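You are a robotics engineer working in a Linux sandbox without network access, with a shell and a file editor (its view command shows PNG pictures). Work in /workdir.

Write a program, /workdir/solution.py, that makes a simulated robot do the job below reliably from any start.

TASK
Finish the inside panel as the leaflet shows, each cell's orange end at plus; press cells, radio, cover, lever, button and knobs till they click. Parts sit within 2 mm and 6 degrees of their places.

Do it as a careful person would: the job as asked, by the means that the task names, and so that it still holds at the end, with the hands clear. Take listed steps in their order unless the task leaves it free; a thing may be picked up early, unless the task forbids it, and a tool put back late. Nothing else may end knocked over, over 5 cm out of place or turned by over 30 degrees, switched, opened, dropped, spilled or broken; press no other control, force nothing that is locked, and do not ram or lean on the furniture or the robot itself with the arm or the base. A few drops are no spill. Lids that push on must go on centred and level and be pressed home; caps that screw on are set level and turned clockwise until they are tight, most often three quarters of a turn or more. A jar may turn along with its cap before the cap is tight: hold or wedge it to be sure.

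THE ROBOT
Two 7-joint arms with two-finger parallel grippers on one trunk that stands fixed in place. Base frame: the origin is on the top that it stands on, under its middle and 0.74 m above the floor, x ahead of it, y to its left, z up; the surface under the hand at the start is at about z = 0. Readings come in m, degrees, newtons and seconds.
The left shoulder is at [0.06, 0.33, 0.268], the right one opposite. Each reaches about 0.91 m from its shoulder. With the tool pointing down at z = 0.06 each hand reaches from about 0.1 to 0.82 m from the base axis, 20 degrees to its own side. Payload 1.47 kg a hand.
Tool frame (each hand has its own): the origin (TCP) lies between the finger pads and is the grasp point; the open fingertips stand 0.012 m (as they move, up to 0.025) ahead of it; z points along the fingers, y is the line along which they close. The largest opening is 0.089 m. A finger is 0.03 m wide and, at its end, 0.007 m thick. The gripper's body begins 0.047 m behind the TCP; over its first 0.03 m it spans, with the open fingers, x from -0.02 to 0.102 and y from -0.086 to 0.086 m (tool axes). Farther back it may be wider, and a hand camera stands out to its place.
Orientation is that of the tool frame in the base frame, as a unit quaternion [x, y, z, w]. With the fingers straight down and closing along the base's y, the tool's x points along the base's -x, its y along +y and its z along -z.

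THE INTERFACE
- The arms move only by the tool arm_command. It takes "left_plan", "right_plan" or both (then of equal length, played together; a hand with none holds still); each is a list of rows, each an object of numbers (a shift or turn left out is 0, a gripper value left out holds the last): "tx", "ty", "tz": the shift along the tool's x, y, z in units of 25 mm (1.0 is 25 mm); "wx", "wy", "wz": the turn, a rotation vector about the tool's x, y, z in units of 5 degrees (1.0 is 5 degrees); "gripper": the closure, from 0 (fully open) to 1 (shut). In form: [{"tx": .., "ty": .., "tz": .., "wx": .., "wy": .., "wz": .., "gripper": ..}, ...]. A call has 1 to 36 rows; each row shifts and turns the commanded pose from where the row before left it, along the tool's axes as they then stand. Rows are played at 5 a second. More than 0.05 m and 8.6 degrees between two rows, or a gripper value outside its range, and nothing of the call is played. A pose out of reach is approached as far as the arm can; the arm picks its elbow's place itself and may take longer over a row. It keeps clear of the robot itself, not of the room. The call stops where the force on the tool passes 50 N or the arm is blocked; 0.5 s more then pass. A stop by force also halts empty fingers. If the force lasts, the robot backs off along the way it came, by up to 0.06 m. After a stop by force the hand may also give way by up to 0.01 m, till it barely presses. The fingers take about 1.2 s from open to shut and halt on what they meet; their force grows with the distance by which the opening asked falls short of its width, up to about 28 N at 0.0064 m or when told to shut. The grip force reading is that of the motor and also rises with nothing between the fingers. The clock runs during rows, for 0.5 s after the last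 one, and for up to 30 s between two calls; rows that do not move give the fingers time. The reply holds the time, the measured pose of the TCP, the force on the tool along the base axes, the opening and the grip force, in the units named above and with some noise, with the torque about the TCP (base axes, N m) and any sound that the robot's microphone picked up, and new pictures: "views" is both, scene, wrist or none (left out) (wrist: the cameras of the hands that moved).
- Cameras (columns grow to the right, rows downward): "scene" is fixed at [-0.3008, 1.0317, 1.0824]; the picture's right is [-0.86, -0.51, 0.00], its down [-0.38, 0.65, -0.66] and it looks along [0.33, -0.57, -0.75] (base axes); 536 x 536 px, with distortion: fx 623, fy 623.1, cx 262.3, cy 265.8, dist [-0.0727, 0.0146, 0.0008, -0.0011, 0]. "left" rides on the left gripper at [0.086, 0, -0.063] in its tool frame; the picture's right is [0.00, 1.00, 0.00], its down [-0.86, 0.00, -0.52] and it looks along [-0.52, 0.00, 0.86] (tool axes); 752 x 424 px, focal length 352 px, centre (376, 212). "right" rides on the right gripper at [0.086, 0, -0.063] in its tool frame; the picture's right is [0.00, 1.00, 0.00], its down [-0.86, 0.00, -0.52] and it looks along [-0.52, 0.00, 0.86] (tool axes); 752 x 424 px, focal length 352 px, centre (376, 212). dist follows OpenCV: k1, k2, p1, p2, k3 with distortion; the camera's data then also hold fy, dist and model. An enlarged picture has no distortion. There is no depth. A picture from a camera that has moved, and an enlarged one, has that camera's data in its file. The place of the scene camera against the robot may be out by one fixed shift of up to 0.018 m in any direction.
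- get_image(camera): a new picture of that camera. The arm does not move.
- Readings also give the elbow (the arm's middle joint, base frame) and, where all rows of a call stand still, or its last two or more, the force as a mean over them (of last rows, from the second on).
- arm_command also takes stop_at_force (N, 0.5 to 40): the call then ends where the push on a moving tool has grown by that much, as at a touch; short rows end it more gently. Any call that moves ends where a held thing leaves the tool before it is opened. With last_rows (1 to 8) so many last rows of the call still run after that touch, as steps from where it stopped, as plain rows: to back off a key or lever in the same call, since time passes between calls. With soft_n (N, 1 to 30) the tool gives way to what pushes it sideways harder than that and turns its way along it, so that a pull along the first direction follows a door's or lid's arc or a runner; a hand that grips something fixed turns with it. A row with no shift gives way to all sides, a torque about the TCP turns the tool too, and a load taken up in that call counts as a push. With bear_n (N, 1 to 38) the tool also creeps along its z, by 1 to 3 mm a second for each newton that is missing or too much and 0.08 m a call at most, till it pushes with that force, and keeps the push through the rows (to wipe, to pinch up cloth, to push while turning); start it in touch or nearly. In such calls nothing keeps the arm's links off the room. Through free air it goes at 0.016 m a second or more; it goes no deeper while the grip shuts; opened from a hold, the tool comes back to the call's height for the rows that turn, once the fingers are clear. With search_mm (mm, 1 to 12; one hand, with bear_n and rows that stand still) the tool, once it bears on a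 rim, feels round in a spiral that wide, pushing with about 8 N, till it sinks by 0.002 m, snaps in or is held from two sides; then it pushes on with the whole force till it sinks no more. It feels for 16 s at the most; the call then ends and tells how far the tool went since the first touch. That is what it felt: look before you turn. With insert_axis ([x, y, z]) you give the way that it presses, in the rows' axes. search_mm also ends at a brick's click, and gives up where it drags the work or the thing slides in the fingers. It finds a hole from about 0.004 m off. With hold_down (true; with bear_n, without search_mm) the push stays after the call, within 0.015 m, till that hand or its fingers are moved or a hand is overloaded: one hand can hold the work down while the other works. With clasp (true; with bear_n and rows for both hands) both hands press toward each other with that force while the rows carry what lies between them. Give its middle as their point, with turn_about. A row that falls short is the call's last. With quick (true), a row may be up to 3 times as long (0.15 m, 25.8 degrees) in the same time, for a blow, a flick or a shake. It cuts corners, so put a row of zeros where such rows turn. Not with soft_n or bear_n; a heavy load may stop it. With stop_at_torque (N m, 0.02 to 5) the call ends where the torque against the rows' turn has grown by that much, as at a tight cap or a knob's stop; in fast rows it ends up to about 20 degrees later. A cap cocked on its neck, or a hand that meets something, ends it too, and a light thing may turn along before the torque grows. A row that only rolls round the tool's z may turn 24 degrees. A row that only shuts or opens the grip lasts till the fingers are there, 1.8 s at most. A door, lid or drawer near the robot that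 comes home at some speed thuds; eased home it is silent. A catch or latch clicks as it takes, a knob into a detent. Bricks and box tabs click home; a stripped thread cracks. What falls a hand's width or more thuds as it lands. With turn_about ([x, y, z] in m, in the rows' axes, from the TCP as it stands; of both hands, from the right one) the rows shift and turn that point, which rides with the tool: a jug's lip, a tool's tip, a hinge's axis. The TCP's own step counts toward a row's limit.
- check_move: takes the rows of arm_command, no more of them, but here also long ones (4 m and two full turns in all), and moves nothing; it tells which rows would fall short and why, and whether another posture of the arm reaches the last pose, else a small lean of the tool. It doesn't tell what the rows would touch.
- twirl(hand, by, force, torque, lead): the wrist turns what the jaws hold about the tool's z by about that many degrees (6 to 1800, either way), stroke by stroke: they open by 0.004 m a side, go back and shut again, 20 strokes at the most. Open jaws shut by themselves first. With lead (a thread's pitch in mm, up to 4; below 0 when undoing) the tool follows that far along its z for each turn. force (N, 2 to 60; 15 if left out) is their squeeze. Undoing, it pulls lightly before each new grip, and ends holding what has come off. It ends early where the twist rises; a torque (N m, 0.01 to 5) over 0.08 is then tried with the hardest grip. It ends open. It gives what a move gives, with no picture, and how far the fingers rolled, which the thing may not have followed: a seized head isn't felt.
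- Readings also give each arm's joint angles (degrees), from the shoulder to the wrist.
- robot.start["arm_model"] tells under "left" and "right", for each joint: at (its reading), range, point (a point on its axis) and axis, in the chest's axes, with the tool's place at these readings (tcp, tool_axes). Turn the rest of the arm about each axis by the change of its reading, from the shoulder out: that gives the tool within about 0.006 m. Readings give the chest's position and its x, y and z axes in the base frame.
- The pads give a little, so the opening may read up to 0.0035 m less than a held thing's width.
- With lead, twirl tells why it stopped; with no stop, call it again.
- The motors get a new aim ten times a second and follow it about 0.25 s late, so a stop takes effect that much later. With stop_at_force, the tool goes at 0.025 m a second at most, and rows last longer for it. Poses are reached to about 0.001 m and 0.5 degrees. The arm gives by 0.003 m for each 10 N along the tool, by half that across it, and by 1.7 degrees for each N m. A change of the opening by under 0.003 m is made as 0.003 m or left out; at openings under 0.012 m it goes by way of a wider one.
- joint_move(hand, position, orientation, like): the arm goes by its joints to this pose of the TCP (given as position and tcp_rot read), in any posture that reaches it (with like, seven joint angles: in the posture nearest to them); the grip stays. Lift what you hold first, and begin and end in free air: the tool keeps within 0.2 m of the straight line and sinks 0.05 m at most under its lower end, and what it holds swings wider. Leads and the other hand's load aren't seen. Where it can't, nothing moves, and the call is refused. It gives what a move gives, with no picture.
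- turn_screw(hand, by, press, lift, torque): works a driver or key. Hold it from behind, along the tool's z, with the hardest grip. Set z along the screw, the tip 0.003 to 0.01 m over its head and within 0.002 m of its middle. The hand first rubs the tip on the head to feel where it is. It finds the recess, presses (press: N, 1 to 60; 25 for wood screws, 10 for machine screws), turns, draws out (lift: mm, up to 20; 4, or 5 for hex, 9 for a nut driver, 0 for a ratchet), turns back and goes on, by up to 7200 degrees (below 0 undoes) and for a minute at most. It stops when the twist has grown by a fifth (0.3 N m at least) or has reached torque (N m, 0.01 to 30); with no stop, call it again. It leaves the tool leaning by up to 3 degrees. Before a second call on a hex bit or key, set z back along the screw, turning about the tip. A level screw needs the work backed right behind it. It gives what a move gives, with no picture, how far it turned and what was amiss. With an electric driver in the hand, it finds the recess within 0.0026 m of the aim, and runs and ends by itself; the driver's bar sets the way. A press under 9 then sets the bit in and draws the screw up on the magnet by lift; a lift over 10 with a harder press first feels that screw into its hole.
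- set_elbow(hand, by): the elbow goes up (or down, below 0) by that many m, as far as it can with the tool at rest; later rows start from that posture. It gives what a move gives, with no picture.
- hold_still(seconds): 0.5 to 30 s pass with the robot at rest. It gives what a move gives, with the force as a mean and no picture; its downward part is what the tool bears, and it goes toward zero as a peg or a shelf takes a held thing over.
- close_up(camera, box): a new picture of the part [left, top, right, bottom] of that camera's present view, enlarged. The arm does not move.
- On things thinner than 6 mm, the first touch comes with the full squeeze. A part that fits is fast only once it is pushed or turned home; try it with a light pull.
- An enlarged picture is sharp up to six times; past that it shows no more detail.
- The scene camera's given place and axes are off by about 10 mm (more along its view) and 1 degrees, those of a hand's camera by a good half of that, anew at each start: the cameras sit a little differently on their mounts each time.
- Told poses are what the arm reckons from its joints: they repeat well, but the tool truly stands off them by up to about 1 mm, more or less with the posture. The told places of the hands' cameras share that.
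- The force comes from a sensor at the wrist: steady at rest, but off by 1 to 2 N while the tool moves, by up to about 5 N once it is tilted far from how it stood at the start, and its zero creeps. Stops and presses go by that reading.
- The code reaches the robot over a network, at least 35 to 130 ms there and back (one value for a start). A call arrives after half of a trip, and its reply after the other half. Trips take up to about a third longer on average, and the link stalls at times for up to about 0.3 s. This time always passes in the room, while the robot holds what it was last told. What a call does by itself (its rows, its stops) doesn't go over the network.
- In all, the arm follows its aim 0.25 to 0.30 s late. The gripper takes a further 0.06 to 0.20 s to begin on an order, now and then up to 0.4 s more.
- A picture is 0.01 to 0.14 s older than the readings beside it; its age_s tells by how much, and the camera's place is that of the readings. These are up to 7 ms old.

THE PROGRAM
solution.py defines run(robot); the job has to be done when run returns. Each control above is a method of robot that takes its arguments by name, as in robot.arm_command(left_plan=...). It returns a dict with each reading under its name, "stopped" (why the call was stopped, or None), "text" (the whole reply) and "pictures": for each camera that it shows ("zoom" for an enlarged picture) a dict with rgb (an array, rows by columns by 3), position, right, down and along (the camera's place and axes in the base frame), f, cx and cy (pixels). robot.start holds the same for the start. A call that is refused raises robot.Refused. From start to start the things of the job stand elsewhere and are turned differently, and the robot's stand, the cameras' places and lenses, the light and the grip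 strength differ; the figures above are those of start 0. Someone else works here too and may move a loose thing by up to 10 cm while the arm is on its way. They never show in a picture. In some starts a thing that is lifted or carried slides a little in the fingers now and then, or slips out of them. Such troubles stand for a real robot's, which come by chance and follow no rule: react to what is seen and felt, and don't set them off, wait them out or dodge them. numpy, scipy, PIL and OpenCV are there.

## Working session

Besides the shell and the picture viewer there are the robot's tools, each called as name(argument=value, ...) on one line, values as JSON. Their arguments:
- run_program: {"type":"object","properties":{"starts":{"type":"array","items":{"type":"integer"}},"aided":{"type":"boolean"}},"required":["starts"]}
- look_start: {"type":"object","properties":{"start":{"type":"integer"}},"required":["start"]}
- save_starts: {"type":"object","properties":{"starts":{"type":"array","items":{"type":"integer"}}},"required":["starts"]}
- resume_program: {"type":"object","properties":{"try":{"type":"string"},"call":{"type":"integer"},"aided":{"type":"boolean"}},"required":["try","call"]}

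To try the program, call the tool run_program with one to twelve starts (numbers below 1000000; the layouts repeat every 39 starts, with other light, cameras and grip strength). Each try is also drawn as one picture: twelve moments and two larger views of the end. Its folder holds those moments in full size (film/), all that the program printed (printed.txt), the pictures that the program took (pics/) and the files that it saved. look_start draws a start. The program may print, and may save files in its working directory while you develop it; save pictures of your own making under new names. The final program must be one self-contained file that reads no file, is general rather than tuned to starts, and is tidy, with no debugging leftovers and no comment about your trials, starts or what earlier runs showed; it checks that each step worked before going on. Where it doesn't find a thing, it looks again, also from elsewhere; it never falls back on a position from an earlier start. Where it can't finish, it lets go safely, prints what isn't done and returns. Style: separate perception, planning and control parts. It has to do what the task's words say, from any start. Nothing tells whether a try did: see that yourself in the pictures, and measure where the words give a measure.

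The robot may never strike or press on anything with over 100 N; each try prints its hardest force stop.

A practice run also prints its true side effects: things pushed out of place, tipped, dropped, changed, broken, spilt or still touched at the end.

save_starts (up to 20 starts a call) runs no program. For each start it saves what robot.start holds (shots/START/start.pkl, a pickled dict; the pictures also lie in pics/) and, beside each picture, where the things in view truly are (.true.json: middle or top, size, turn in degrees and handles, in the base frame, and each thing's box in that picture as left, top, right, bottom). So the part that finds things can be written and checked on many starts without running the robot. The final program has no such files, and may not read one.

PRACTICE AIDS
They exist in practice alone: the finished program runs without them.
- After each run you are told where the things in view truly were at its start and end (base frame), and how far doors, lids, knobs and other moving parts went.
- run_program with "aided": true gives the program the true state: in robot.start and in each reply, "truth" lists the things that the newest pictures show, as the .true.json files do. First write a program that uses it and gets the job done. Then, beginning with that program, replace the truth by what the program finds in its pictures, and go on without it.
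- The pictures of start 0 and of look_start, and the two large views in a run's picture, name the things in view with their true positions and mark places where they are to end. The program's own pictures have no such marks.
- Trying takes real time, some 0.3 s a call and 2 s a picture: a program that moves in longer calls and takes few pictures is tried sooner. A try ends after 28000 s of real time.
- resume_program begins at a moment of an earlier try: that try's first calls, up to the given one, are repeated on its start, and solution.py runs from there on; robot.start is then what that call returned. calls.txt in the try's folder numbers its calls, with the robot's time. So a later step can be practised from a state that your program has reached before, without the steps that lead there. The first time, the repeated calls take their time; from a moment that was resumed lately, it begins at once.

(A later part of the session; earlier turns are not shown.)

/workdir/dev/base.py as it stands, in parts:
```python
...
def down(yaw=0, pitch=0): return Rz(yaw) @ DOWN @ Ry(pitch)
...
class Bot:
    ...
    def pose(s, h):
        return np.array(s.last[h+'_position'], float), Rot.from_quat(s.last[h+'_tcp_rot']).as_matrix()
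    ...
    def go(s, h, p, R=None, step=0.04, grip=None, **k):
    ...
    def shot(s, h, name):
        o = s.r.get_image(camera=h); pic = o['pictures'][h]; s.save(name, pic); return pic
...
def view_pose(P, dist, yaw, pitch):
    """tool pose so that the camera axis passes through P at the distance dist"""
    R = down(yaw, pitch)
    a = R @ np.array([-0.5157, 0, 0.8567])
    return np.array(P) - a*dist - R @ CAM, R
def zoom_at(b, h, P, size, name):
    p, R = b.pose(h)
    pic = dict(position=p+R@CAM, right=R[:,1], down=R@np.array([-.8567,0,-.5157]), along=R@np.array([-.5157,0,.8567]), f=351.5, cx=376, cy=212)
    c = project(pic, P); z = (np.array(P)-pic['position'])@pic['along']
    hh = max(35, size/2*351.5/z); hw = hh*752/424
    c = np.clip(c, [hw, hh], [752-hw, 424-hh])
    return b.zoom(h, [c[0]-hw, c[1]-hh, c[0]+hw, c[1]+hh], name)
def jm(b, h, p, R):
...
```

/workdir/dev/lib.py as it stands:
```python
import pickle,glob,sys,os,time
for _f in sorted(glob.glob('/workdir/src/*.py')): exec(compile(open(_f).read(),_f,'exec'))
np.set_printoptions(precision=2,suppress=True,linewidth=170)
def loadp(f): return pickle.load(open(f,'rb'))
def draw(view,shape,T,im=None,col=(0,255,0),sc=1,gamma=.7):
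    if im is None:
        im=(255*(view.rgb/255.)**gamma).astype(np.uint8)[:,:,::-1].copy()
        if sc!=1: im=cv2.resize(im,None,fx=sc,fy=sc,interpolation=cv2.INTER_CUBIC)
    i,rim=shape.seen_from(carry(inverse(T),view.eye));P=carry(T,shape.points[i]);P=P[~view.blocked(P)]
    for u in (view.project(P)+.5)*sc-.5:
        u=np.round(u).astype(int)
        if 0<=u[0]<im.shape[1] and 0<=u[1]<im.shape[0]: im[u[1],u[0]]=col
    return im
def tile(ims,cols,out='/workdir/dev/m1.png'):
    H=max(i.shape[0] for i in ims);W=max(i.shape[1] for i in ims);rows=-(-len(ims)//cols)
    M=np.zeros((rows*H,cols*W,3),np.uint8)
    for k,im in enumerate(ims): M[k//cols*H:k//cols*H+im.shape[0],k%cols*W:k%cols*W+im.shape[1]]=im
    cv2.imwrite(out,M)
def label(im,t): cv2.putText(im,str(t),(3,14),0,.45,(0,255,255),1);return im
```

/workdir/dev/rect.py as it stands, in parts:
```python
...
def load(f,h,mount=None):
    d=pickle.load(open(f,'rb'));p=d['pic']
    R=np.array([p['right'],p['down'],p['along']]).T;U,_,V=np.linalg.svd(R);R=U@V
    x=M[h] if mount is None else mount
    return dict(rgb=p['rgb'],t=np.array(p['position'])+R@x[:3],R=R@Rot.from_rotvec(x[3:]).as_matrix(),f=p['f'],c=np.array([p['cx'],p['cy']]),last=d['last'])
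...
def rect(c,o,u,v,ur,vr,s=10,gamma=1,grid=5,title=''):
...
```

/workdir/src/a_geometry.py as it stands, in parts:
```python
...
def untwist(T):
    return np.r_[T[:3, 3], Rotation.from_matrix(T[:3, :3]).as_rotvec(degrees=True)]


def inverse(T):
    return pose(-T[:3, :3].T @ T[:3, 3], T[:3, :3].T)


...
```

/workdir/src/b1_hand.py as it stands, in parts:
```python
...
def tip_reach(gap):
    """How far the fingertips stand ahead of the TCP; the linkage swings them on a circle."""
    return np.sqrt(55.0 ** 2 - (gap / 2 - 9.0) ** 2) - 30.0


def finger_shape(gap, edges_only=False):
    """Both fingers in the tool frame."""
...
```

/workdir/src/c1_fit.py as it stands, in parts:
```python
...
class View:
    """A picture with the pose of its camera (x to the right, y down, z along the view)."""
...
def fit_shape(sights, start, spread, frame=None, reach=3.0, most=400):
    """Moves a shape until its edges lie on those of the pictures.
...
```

run_program(starts=[0])

```text
start 0: the program ran to its end; ended at 115 s after 82 calls; force stops 0; side effects: none; picture: runs/007_start0/film.png
truly, at the start (base frame, m): cell carrier middle [0.352, 0.03, 0.011], turned -75.0 degrees; return spring cassette middle [0.327, 0.156, 0.009], turned 177.0 degrees; lever spindle middle [0.092, 0.589, 0.025], turned -96.0 degrees; radio module middle [0.373, 0.336, 0.005], turned 11.0 degrees; alkaline cell middle [0.097, -0.002, 0.012], turned -83.0 degrees; alkaline cell middle [0.103, -0.05, 0.012], turned 97.0 degrees; alkaline cell middle [0.109, -0.097, 0.012], turned 97.0 degrees; alkaline cell middle [0.114, -0.145, 0.012], turned -83.0 degrees; cell cover middle [0.474, -0.198, 0.009], turned 94.0 degrees; paddle lever middle [0.371, 0.569, 0.01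], turned 160.0 degrees; lever button middle [0.025, 0.247, 0.007], turned 122.0 degrees; thumb turn knob middle [0.341, 0.437, 0.013], turned -135.0 degrees; privacy turn knob middle [0.299, 0.25, 0.013], turned 165.0 degrees; inside panel leaflet middle [0.547, 0.148, 0.133], turned -95.0 degrees; inside panel housing middle [0.22, 0.2, 0.022], turned -90.0 degrees; lever parts board middle [0.118, 0.511, 0.013], turned -96.0 degrees
truly, at the end (base frame, m): cell carrier middle [0.352, 0.03, 0.011], turned -75.0 degrees; return spring cassette middle [0.327, 0.156, 0.009], turned 177.0 degrees; lever spindle middle [0.092, 0.589, 0.025], turned -96.0 degrees; radio module middle [0.373, 0.336, 0.005], turned 11.0 degrees; alkaline cell middle [0.097, -0.002, 0.012], turned -83.0 degrees; alkaline cell middle [0.103, -0.05, 0.012], turned 97.0 degrees; alkaline cell middle [0.109, -0.097, 0.012], turned 97.0 degrees; alkaline cell middle [0.114, -0.145, 0.012], turned -83.0 degrees; cell cover middle [0.474, -0.198, 0.009], turned 94.0 degrees; paddle lever middle [0.371, 0.569, 0.01], turned 159.0 degrees; lever button middle [0.025, 0.247, 0.007], turned 122.0 degrees; thumb turn knob middle [0.341, 0.437, 0.013], turned -135.0 degrees; privacy turn knob middle [0.299, 0.25, 0.013], turned 165.0 degrees; lever parts board middle [0.118, 0.511, 0.013], turned -96.0 degrees; inside panel housing middle [0.22, 0.2, 0.022], turned -90.0 degrees; cell board middle [0.106, -0.074, 0.005], turned -83.0 degrees
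24. -22.  -0. 162.  -0.  40. 156.] t 53.6
go right [ 0.33  -0.45   0.035] err mm [0.4 0.5 0.5] deg 0.28 None q [-24.0, -7.8, 0.2, 164.2, 0.0, 23.8, 156.2] F [-0.2, 0.5, 0.4] t 66.0
TOUCH right 0 0.0888 [0.3305, -0.4499, 0.0123] [-0.1, 0.2, 0.5] stopped in row 26 (right hand): the force on the tool changed by as much as was asked; the commanded pose now lies on the row's line, as far along as the tool got [0.3304, -0.4499, 0.0123] [-0.06, 0.18, 0.73]
go right [ 0.33 -0.45  0.05] err mm [-0.3  0.4  0. ] deg 0.66 None q [-24.0, -11.7, 0.0, 164.6, 0.3, 26.7, 155.4] F [-0.2, 0.3, -0.1] t 73.8
go right [ 0.33  -0.45   0.035] err mm [-0.2  0.1 -0.4] deg 0.43 None q [-24.1, -7.6, 0.2, 164.1, 0.1, 23.8, 156.1] F [-0.3, 0.5, -0.1] t 76.6
TOUCH right 0.3 0.062 [0.33, -0.4504, 0.0204] [-0.9, 0.6, 0.6] stopped in row 17 (right hand): the force on the tool changed by as much as was asked; the commanded pose now lies on the row's line, as far along as the tool got [0.33, -0.4504, 0.0205] [-0.7, 0.69, 0.4]
go right [ 0.33 -0.45  0.05] err mm [0.  0.3 0. ] deg 0.36 None q [-24.1, -11.6, 0.2, 164.5, 0.4, 26.8, 155.8] F [-0.4, 0.1, 0.2] t 82.5
go right [ 0.33  -0.45   0.035] err mm [0.7 0.2 0.7] deg 0.43 None q [-24.2, -7.6, 0.4, 163.9, 0.2, 24.1, 156.1] F [-0.5, 0.1, 0.2] t 85.5
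TOUCH right 0.6 0.0356 [0.3308, -0.4505, 0.0176] [-0.4, -0.7, 0.1] stopped in row 20 (right hand): the force on the tool changed by as much as was asked; the commanded pose now lies on the row's line, as far along as the tool got [0.3308, -0.4505, 0.0176] [-0.45, -0.65, 0.15]
go right [ 0.33 -0.45  0.05] err mm [-1.3  1.  -0.5] deg 0.36 None q [-24.3, -11.7, 0.5, 164.5, -0.4, 27.0, 156.7] F [-0.1, 0.0, 0.3] t 92.1
go right [ 0.33  -0.45   0.035] err mm [ 0.3  0.2 -0.6] deg 0.36 None q [-24.2, -7.6, 0.4, 164.3, -0.1, 23.2, 155.9] F [-0.4, 0.3, 0.8] t 94.8
TOUCH right 0.85 0.0128 [0.3302, -0.4498, 0.0054] [-0.2, 0.2, 0.1] None [0.3302, -0.4498, 0.0054] [-0.19, -0.01, 0.23]
go right [ 0.33 -0.45  0.05] err mm [-0.4  0.3 -0.4] deg 0.16 None q [-24.2, -11.3, 0.2, 164.2, 0.4, 27.2, 155.8] F [0.1, -0.1, 0.0] t 103.7
go right [ 0.33  -0.45   0.035] err mm [ 0.4 -0.4 -0.1] deg 0.26 None q [-24.3, -7.7, 0.3, 164.4, -0.1, 23.2, 156.2] F [0.1, 0.3, 0.1] t 106.4
TOUCH right 1 0.0 [0.3302, -0.4505, 0.0052] [-0.3, 0.4, 0.0] None [0.3303, -0.4506, 0.0053] [-0.14, 0.68, -0.04]
go right [ 0.33 -0.45  0.05] err mm [-0.6  0.4 -0.6] deg 0.2 None q [-24.2, -11.4, 0.2, 164.3, 0.4, 27.1, 155.7] F [-0.7, 0.3, -0.9] t 115.2
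```

```bash
cd /workdir; D=$(ls -d runs/* | tail -1); grep TOUCH $D/printed.txt | cut -c1-250; cat > dev/t_fing.py <<'E'
exec(open('/workdir/dev/lib.py').read())
D=sys.argv[1]
ref=loadp('dev/mount0.pkl');ims=[]
for h in('left','right'):
  for pat in ('own_','ownz_'):
    S=[]
    for f in sorted(glob.glob(f'{D}/{pat}{h}_*.pkl')):
        d=loadp(f);v=View(d['pic']);v.pose=CAMERA.copy();S.append((v,finger_shape(d['last'][h+'_finger_gap']*1000,True)))
    t=time.time()
    F=fit_shape(S,np.eye(4),[5,5,5,.6,.6,.6],frame=CAMERA,reach=6)
    c=untwist(inverse(CAMERA)@inverse(F.pose)@CAMERA)
    print(h,pat,c,'ref',ref[h][:3]*1000,np.degrees(ref[h][3:]),round(F.support,2),round(F.outline,2),np.sqrt(np.diag(np.linalg.inv(F.information))),time.time()-t)
  ims+=[draw(v,s,F.pose,gamma=.45) for v,s in (S[0],S[4],S[6])]
tile(ims,3)
E
python3 dev/t_fing.py $D
```

```text
TOUCH left 0 0.0888 [0.3301, 0.6199, 0.0294] [0.0, -0.1, 0.5] stopped in row 8 (left hand): the force on the tool changed by as much as was asked; the commanded pose now lies on the row's line, as far along as the tool got [0.3301, 0.6199, 0.0294] [-
TOUCH left 0.3 0.062 [0.3307, 0.6205, 0.036] [-0.1, 0.1, 0.2] stopped in row 4 (left hand): the force on the tool changed by as much as was asked; the commanded pose now lies on the row's line, as far along as the tool got [0.3306, 0.6203, 0.036] [-0
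TOUCH left 0.6 0.036 [0.3301, 0.6208, 0.0365] [-0.4, 1.2, 2.2] stopped in row 4 (left hand): the force on the tool changed by as much as was asked; the commanded pose now lies on the row's line, as far along as the tool got [0.3297, 0.6195, 0.0369] [
TOUCH left 0.85 0.0128 [0.3304, 0.6208, 0.026] [0.1, 0.4, 1.0] stopped in row 13 (left hand): the force on the tool changed by as much as was asked; the commanded pose now lies on the row's line, as far along as the tool got [0.3303, 0.6207, 0.0262] 
TOUCH left 1 0.0 [0.3301, 0.6199, 0.0245] [-0.3, -0.2, 0.7] stopped in row 13 (left hand): the force on the tool changed by as much as was asked; the commanded pose now lies on the row's line, as far along as the tool got [0.3302, 0.62, 0.0245] [-0.1
TOUCH right 0 0.0888 [0.3305, -0.4499, 0.0123] [-0.1, 0.2, 0.5] stopped in row 26 (right hand): the force on the tool changed by as much as was asked; the commanded pose now lies on the row's line, as far along as the tool got [0.3304, -0.4499, 0.012
TOUCH right 0.3 0.062 [0.33, -0.4504, 0.0204] [-0.9, 0.6, 0.6] stopped in row 17 (right hand): the force on the tool changed by as much as was asked; the commanded pose now lies on the row's line, as far along as the tool got [0.33, -0.4504, 0.0205] 
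TOUCH right 0.6 0.0356 [0.3308, -0.4505, 0.0176] [-0.4, -0.7, 0.1] stopped in row 20 (right hand): the force on the tool changed by as much as was asked; the commanded pose now lies on the row's line, as far along as the tool got [0.3308, -0.4505, 0.
TOUCH right 0.85 0.0128 [0.3302, -0.4498, 0.0054] [-0.2, 0.2, 0.1] None [0.3302, -0.4498, 0.0054] [-0.19, -0.01, 0.23]
TOUCH right 1 0.0 [0.3302, -0.4505, 0.0052] [-0.3, 0.4, 0.0] None [0.3303, -0.4506, 0.0053] [-0.14, 0.68, -0.04]
left own_ [-0.09  0.89  8.31  0.19 -0.07 -0.38] ref [-0.38  0.88  6.73] [ 0.2  -0.03 -0.42] 0.67 0.71 [0.07 0.19 0.09 0.11 0.04 0.03] 0.5662798881530762
left ownz_ [-0.16  0.71  8.32  0.05 -0.05 -0.41] ref [-0.38  0.88  6.73] [ 0.2  -0.03 -0.42] 0.72 0.73 [0.06 0.2  0.07 0.11 0.03 0.02] 0.5974652767181396
right own_ [-1.9   1.43 -6.31 -0.15  0.09  0.25] ref [-1.75  1.36 -4.79] [-0.32  0.06  0.19] 0.64 0.68 [0.09 0.21 0.1  0.12 0.05 0.04] 0.5329062938690186
right ownz_ [-1.94  0.91 -5.96 -0.39  0.09  0.19] ref [-1.75  1.36 -4.79] [-0.32  0.06  0.19] 0.72 0.72 [0.04 0.16 0.07 0.09 0.02 0.02] 0.7274272441864014
```

View /workdir/dev/m1.png

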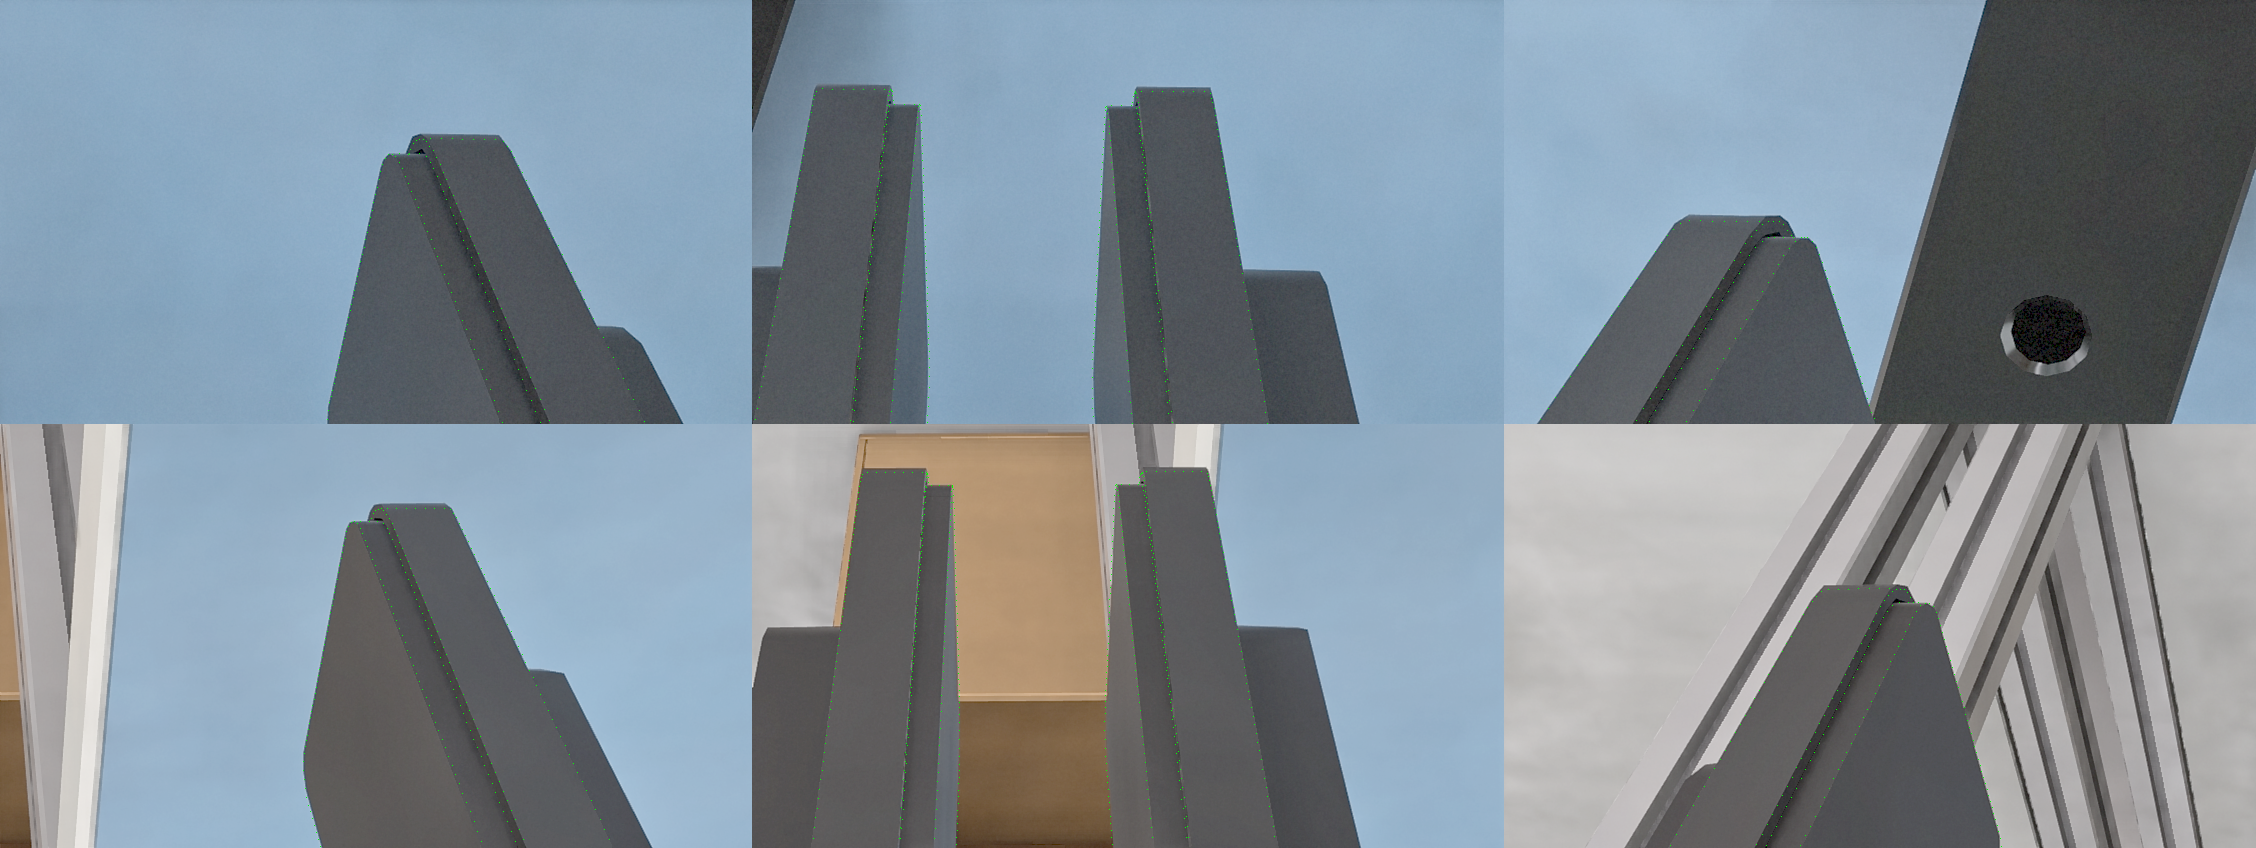

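```bash
cd /workdir; python3 - <<'E'
import pickle,numpy as np
pickle.dump({'left':np.r_[np.array([-0.16,0.8,8.3])/1000,np.radians([0.12,-0.05,-0.41])],'right':np.r_[np.array([-1.9,1.15,-6.1])/1000,np.radians([-0.32,0.08,0.19])]},open('dev/mount0.pkl','wb'))
import sys;sys.path.insert(0,'/workdir/dev');from rect import *
D='/workdir/runs/005_start0/'
o=[.22,.2,.035];ims=[]
for f,vr in(('hous0_0',(-160,-60)),('hous1_0',(-85,15)),('hous2_0',(-20,80)),('hous3_1',(70,170))):
    c=load(D+f+'.pkl','right');ims.append(rect(c,o,[1,0,0],[0,1,0],(-46,46),vr,9,.7,title=f))
tile(ims,2,'/workdir/dev/m1.png')
E
```

```text
(no output)
```

View /workdir/dev/m1.png

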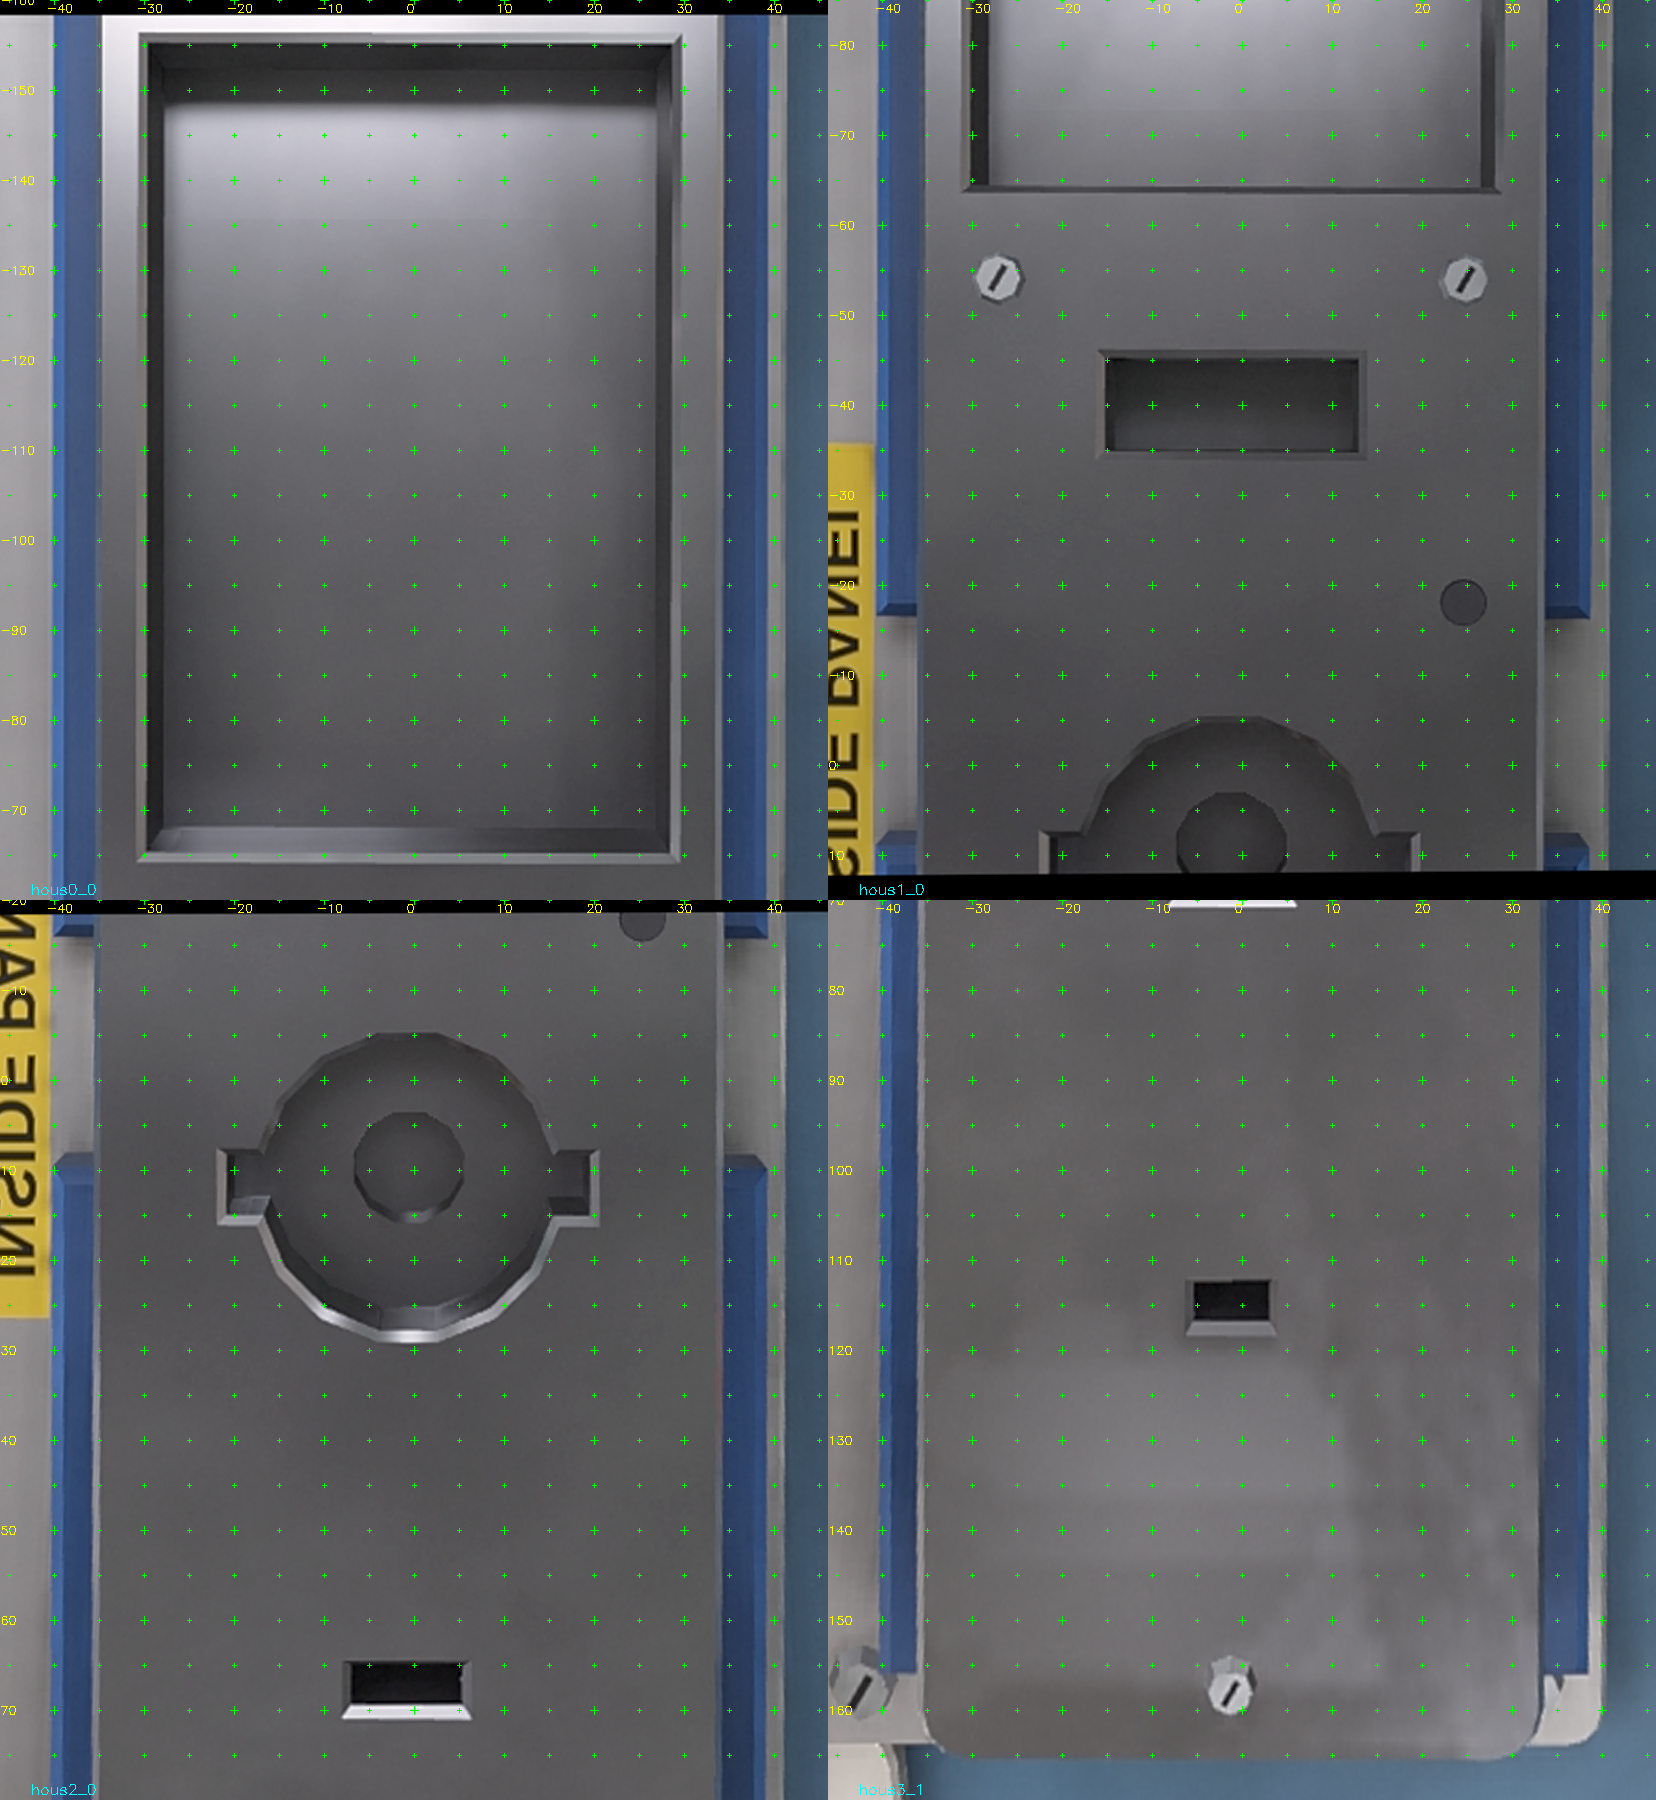

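```bash
cd /workdir
python3 - <<'E'
import sys;sys.path.insert(0,'/workdir/dev');from rect import *
D='/workdir/runs/005_start0/'
def ax(y):y=np.radians(y);return [np.cos(y),np.sin(y),0],[-np.sin(y),np.cos(y),0]
ims=[]
c=load(D+'carrier_0.pkl','right')
ims.append(rect(c,[.352,.03,.021],*ax(-75),(-50,50),(-33,33),9,.9,title='carrier z21'))
ims.append(rect(c,[.352,.03,.002],*ax(-75),(-50,50),(-33,33),9,.9,title='carrier z2'))
c=load(D+'cover_0.pkl','right')
ims.append(rect(c,[.474,-.198,.010],*ax(94),(-54,54),(-36,36),8,.6,title='cover z10'))
c=load(D+'cell_0.pkl','right')
ims.append(rect(c,[.100,-.026,.012],*ax(97),(-50,50),(-38,38),8,.8,title='cells z12'))
tile(ims,2,'/workdir/dev/m1.png')
E
cat > dev/e5.py <<'E'
def run(robot):
    b = Bot(robot)
    def side(h,name,P,size,yaws,dist=.2,pitch=-50):
        for yaw in yaws:
            p,R=view_pose(P,dist,yaw,pitch)
            p0,R0=b.pose(h)
            if p0[2]<.2: b.go(h,[p0[0],p0[1],.22])
            if not jm(b,h,np.array([p[0],p[1],.22]),R): continue
            b.go(h,p,R)
            zoom_at(b,h,P,size,f'{name}_{yaw}')
        p0,R0=b.pose(h);b.go(h,[p0[0],p0[1],.25])
    jm(b,'left',np.array([0.30,0.62,0.30]),down(0))
    side('right','carrier',[0.352,0.03,0.011],.06,[105,15],.22,-48)
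    side('right','cover',[0.474,-0.198,0.009],.06,[4],.2,-48)
    side('right','cass',[0.327,0.156,0.009],.04,[87],.25,-48)
    side('right','cell',[0.114,-0.145,0.012],.05,[97+90],.22,-48)
    side('right','button',[0.025,0.247,0.007],.04,[120],.25,-40)
    jm(b,'right',np.array([0.3,-0.3,0.3]),down(0))
    side('left','thumb',[0.341,0.437,0.013],.04,[-135,-45],.2,-48)
    side('left','red',[0.299,0.25,0.013],.04,[-105],.26,-48)
    side('left','lever',[0.371,0.569,0.015],.07,[-110],.2,-48)
    side('left','spindle',[0.092,0.589,0.025],.06,[174],.22,-48)
    jm(b,'left',np.array([0.25,0.6,0.25]),down(90))
    p,R=view_pose([0.118,0.55,0.01],.3,150,20);jm(b,'left',p,R);b.shot('left','board')
E
cat dev/base.py dev/kin.py dev/e5.py > solution.py
```

```text
(no output)
```

View /workdir/dev/m1.png

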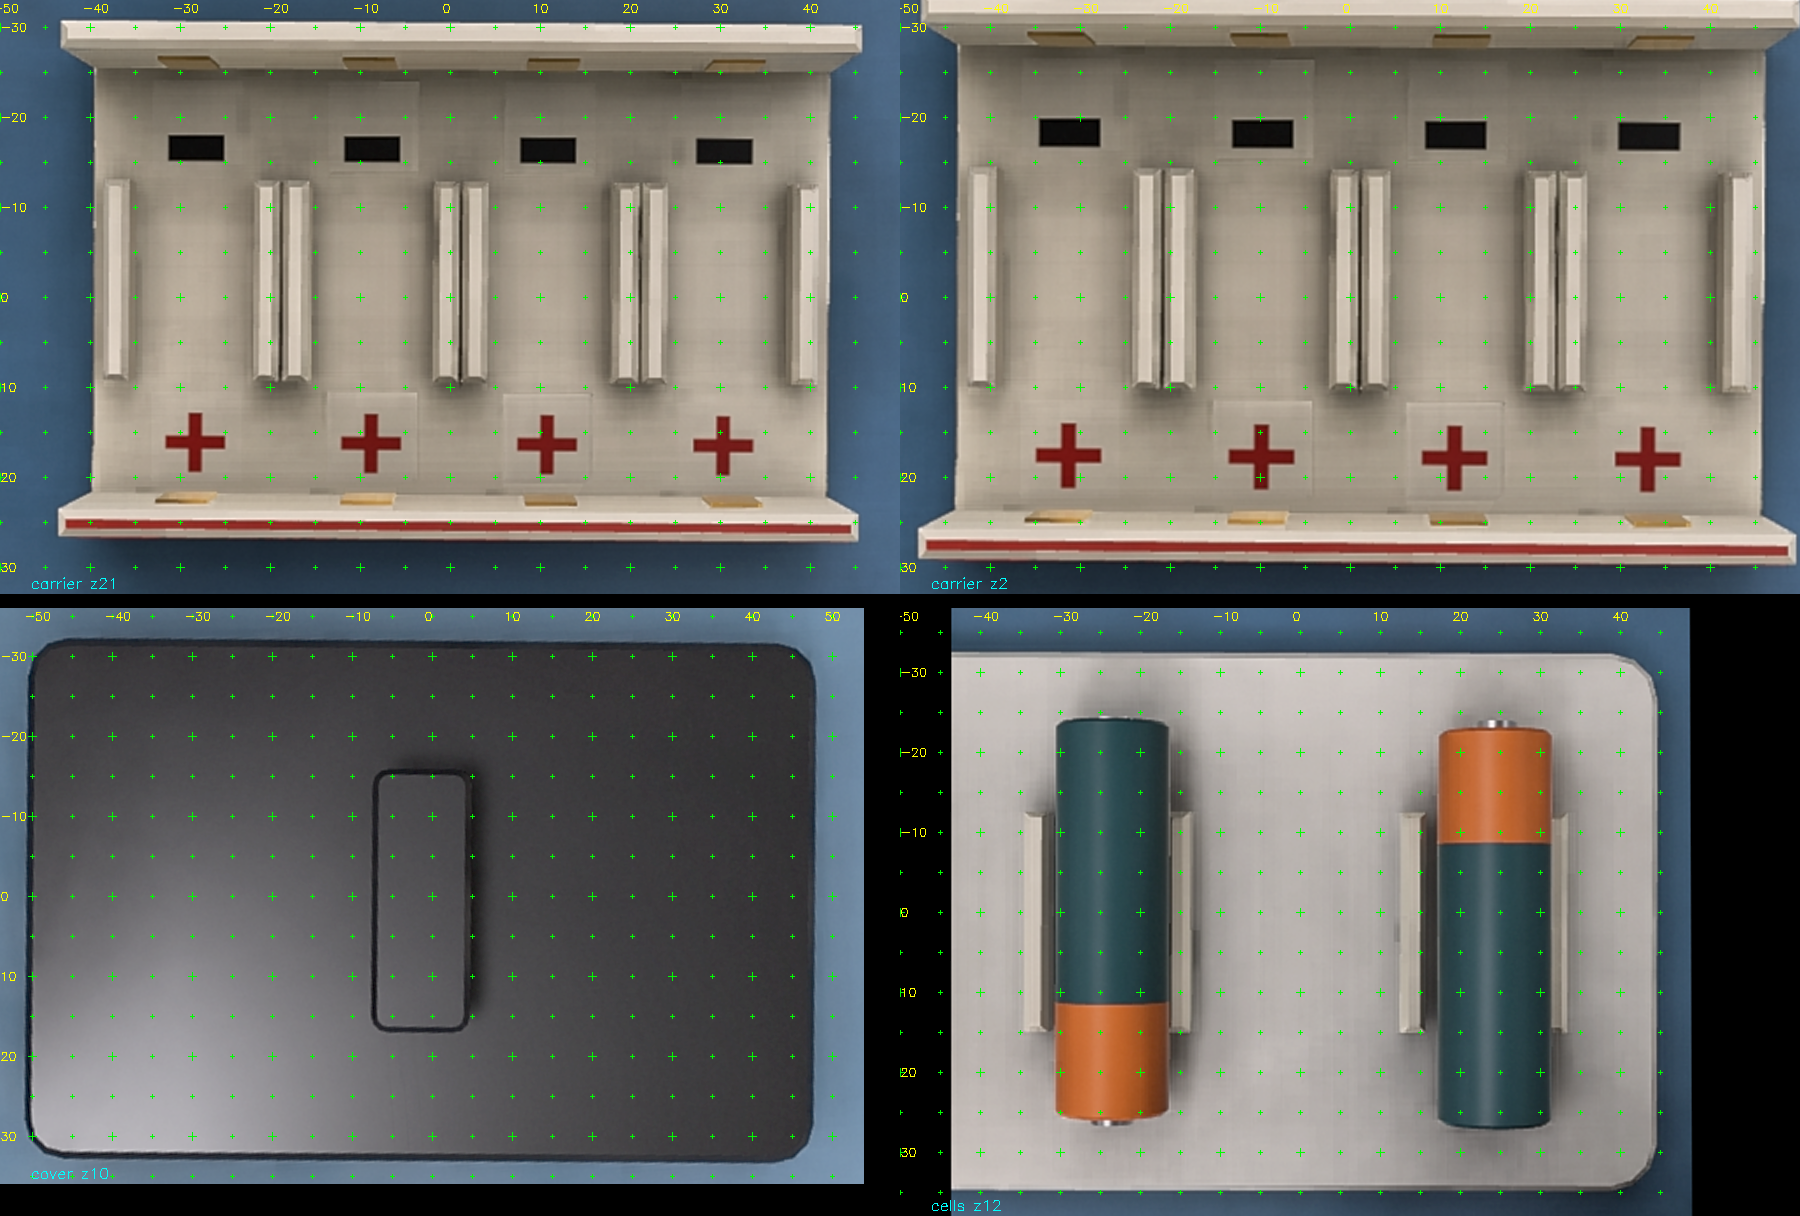

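run_program(starts=[0])

```text
start 0: the program ran to its end; ended at 79 s after 49 calls; force stops 0; side effects: none; picture: runs/008_start0/film.png
truly, at the start (base frame, m): cell carrier middle [0.352, 0.03, 0.011], turned -75.0 degrees; return spring cassette middle [0.327, 0.156, 0.009], turned 177.0 degrees; lever spindle middle [0.092, 0.589, 0.025], turned -96.0 degrees; radio module middle [0.373, 0.336, 0.005], turned 11.0 degrees; alkaline cell middle [0.097, -0.002, 0.012], turned -83.0 degrees; alkaline cell middle [0.103, -0.05, 0.012], turned 97.0 degrees; alkaline cell middle [0.109, -0.097, 0.012], turned 97.0 degrees; alkaline cell middle [0.114, -0.145, 0.012], turned -83.0 degrees; cell cover middle [0.474, -0.198, 0.009], turned 94.0 degrees; paddle lever middle [0.371, 0.569, 0.01], turned 160.0 degrees; lever button middle [0.025, 0.247, 0.007], turned 122.0 degrees; thumb turn knob middle [0.341, 0.437, 0.013], turned -135.0 degrees; privacy turn knob middle [0.299, 0.25, 0.013], turned 165.0 degrees; inside panel leaflet middle [0.547, 0.148, 0.133], turned -95.0 degrees; inside panel housing middle [0.22, 0.2, 0.022], turned -90.0 degrees; lever parts board middle [0.118, 0.511, 0.013], turned -96.0 degrees
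truly, at the end (base frame, m): cell carrier middle [0.352, 0.03, 0.011], turned -75.0 degrees; lever spindle middle [0.092, 0.589, 0.025], turned -96.0 degrees; radio module middle [0.373, 0.336, 0.005], turned 11.0 degrees; alkaline cell middle [0.097, -0.002, 0.012], turned -83.0 degrees; alkaline cell middle [0.103, -0.05, 0.012], turned 97.0 degrees; alkaline cell middle [0.109, -0.097, 0.012], turned 97.0 degrees; alkaline cell middle [0.114, -0.145, 0.012], turned -83.0 degrees; cell cover middle [0.474, -0.198, 0.009], turned 94.0 degrees; paddle lever middle [0.371, 0.569, 0.01], turned 160.0 degrees; lever button middle [0.025, 0.247, 0.007], turned 122.0 degrees; thumb turn knob middle [0.341, 0.437, 0.013], turned -135.0 degrees; lever parts board middle [0.118, 0.511, 0.013], turned -96.0 degrees; inside panel housing middle [0.22, 0.2, 0.022], turned -90.0 degrees; cell board middle [0.106, -0.074, 0.005], turned -83.0 degrees
69.] got [-23. -52.  19. 143.  15.  87. 169.] t 44.5
jm left [0.406 0.502 0.22 ] err [-0.6 -0.2 -0.4] None like [-32.  24.  -1.  91.  10. 112.  12.] got [-32.  24.  -1.  91.  10. 112.  12.] t 48.4
go left [0.406  0.502  0.0728] err mm [ 0.8  0.7 -0.1] deg 0.32 None q [-31.3, 35.7, -1.3, 98.3, 9.7, 93.6, 8.4] F [0.0, 0.4, 0.4] t 49.9
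go left [0.4068 0.5027 0.22  ] err mm [-1.7 -0.6  0.4] deg 0.2 None q [-31.3, 24.1, -1.8, 90.7, 9.9, 112.4, 11.3] F [0.1, -0.1, -0.2] t 51.5
jm left [0.276 0.502 0.22 ] err [-0.4 -0.  -0.3] None like [-73. -25.  -0. 150.  41.  85.  47.] got [-71. -25.  -2. 150.  41.  84.  47.] t 53.6
go left [0.276  0.502  0.0728] err mm [0.2 0.2 0.1] deg 0.41 None q [-66.7, -1.6, -2.3, 155.6, 49.9, 62.1, 27.0] F [-0.2, 0.5, 0.2] t 55.0
go left [0.2762 0.5022 0.25  ] err mm [-0.9 -0.5  0.7] deg 0.34 None q [-70.4, -27.9, -2.9, 147.0, 39.5, 88.3, 50.8] F [-0.4, 0.5, -0.3] t 57.0
jm left [0.338 0.396 0.22 ] err [ 0.2 -0.1  0.4] None like [-36.  -6.  -1. 131.  27.  96.  31.] got [-35.  -6.  -2. 130.  27.  96.  31.] t 58.6
go left [0.3381 0.3957 0.0842] err mm [-0.1 -0.8 -0.6] deg 0.41 None q [-33.6, 10.1, -1.8, 137.2, 29.7, 75.8, 20.5] F [0.2, 0.0, 0.2] t 60.1
go left [0.338  0.3949 0.25  ] err mm [-0.8 -0.1  0.6] deg 0.28 None q [-33.8, -8.2, -3.7, 127.9, 27.1, 100.3, 32.8] F [0.0, 0.1, -0.1] t 62.1
jm left [0.402 0.655 0.22 ] err [-0.4  0.3  0.7] None like [-52.  43.  -0.  62.  16. 121.  21.] got [-51.  43.  -2.  62.  16. 122.  20.] t 64.4
go left [0.4025 0.6554 0.0748] err mm [ 0.3 -0.5 -0.9] deg 0.39 None q [-49.6, 50.4, -2.3, 72.4, 15.4, 103.4, 14.9] F [-0.3, 0.1, -0.4] t 66.0
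go left [0.4028 0.6549 0.25  ] err mm [0.1 0.4 0.5] deg 0.35 None q [-50.6, 42.6, -2.2, 56.8, 17.3, 126.0, 21.1] F [-0.2, 0.1, -0.4] t 67.8
jm left [0.203 0.577 0.22 ] err [-0.7 -0.3 -0.3] None like [-35.  -8.   0. 133. -29.  95. -32.] got [-39.  -8.   4. 133. -29.  94. -33.] t 70.2
go left [0.203  0.5773 0.0886] err mm [-0.4 -0.  -0.5] deg 0.54 None q [-39.3, 8.2, 2.8, 138.9, -31.6, 75.2, -22.2] F [-0.3, -0.4, 0.0] t 71.7
go left [0.2026 0.5773 0.25  ] err mm [0.  0.  1.6] deg 0.72 None q [-37.4, -10.1, 2.9, 129.8, -28.8, 98.9, -34.9] F [-0.4, -0.2, 0.1] t 73.5
jm left [0.25 0.6  0.25] err [-0.5  0.3 -0.4] None like [ -55.  -28.    0.  140.    0.   68. -145.] got [ -52.  -28.   -3.  140.   -1.   68. -144.] t 76.6
jm left [0.116 0.551 0.216] err [ 0.2 -0.1  0.1] None like [ -97.  -42.    4.  154.   19.   80. -130.] got [ -93.  -42.   -0.  154.   17.   80. -128.] t 78.4
```

```bash
cd /workdir; D=runs/008_start0; grep -E "REFUSED" $D/printed.txt | cut -c1-200; ls $D/*.pkl; python3 - <<'E'
import sys,os;sys.path.insert(0,'/workdir/dev');from rect import *
D='/workdir/runs/008_start0/'
def ax(y):y=np.radians(y);return np.array([np.cos(y),np.sin(y),0]),np.array([-np.sin(y),np.cos(y),0])
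ims=[]
for f,h,P,off,w,s,g in (('carrier_105','right',[.352,.03],-.045,34,9,.9),('cover_4','right',[.474,-.198],-.033,54,5.5,.5),('cass_87','right',[.327,.156],0,25,12,.7),('button_120','right',[.025,.247],0,20,14,.8),('thumb_-135','left',[.341,.437],0,20,14,.45),('thumb_-45','left',[.341,.437],0,20,14,.45),('red_-105','left',[.299,.25],0,20,14,.7),('lever_-110','left',[.371,.569],-.0175,52,6,.45),('spindle_174','left',[.092,.589],0,25,8,.9)):
    if not os.path.exists(D+f+'.pkl'): continue
    c=load(D+f+'.pkl',h);a,b=ax(float(f.split('_')[1]))
    top=48 if 'sp' in f or 'lev' in f else 30
    ims.append(rect(c,np.r_[P,0]+a*off,b,[0,0,-1],(-w,w),(-top,4),s,g,title=f))
tile(ims,3,'/workdir/dev/m1.png')
E
```

```text
runs/008_start0/board.pkl
runs/008_start0/button_120.pkl
runs/008_start0/carrier_105.pkl
runs/008_start0/carrier_15.pkl
runs/008_start0/cass_87.pkl
runs/008_start0/cell_187.pkl
runs/008_start0/cover_4.pkl
runs/008_start0/lever_-110.pkl
runs/008_start0/red_-105.pkl
runs/008_start0/spindle_174.pkl
runs/008_start0/thumb_-135.pkl
runs/008_start0/thumb_-45.pkl
```

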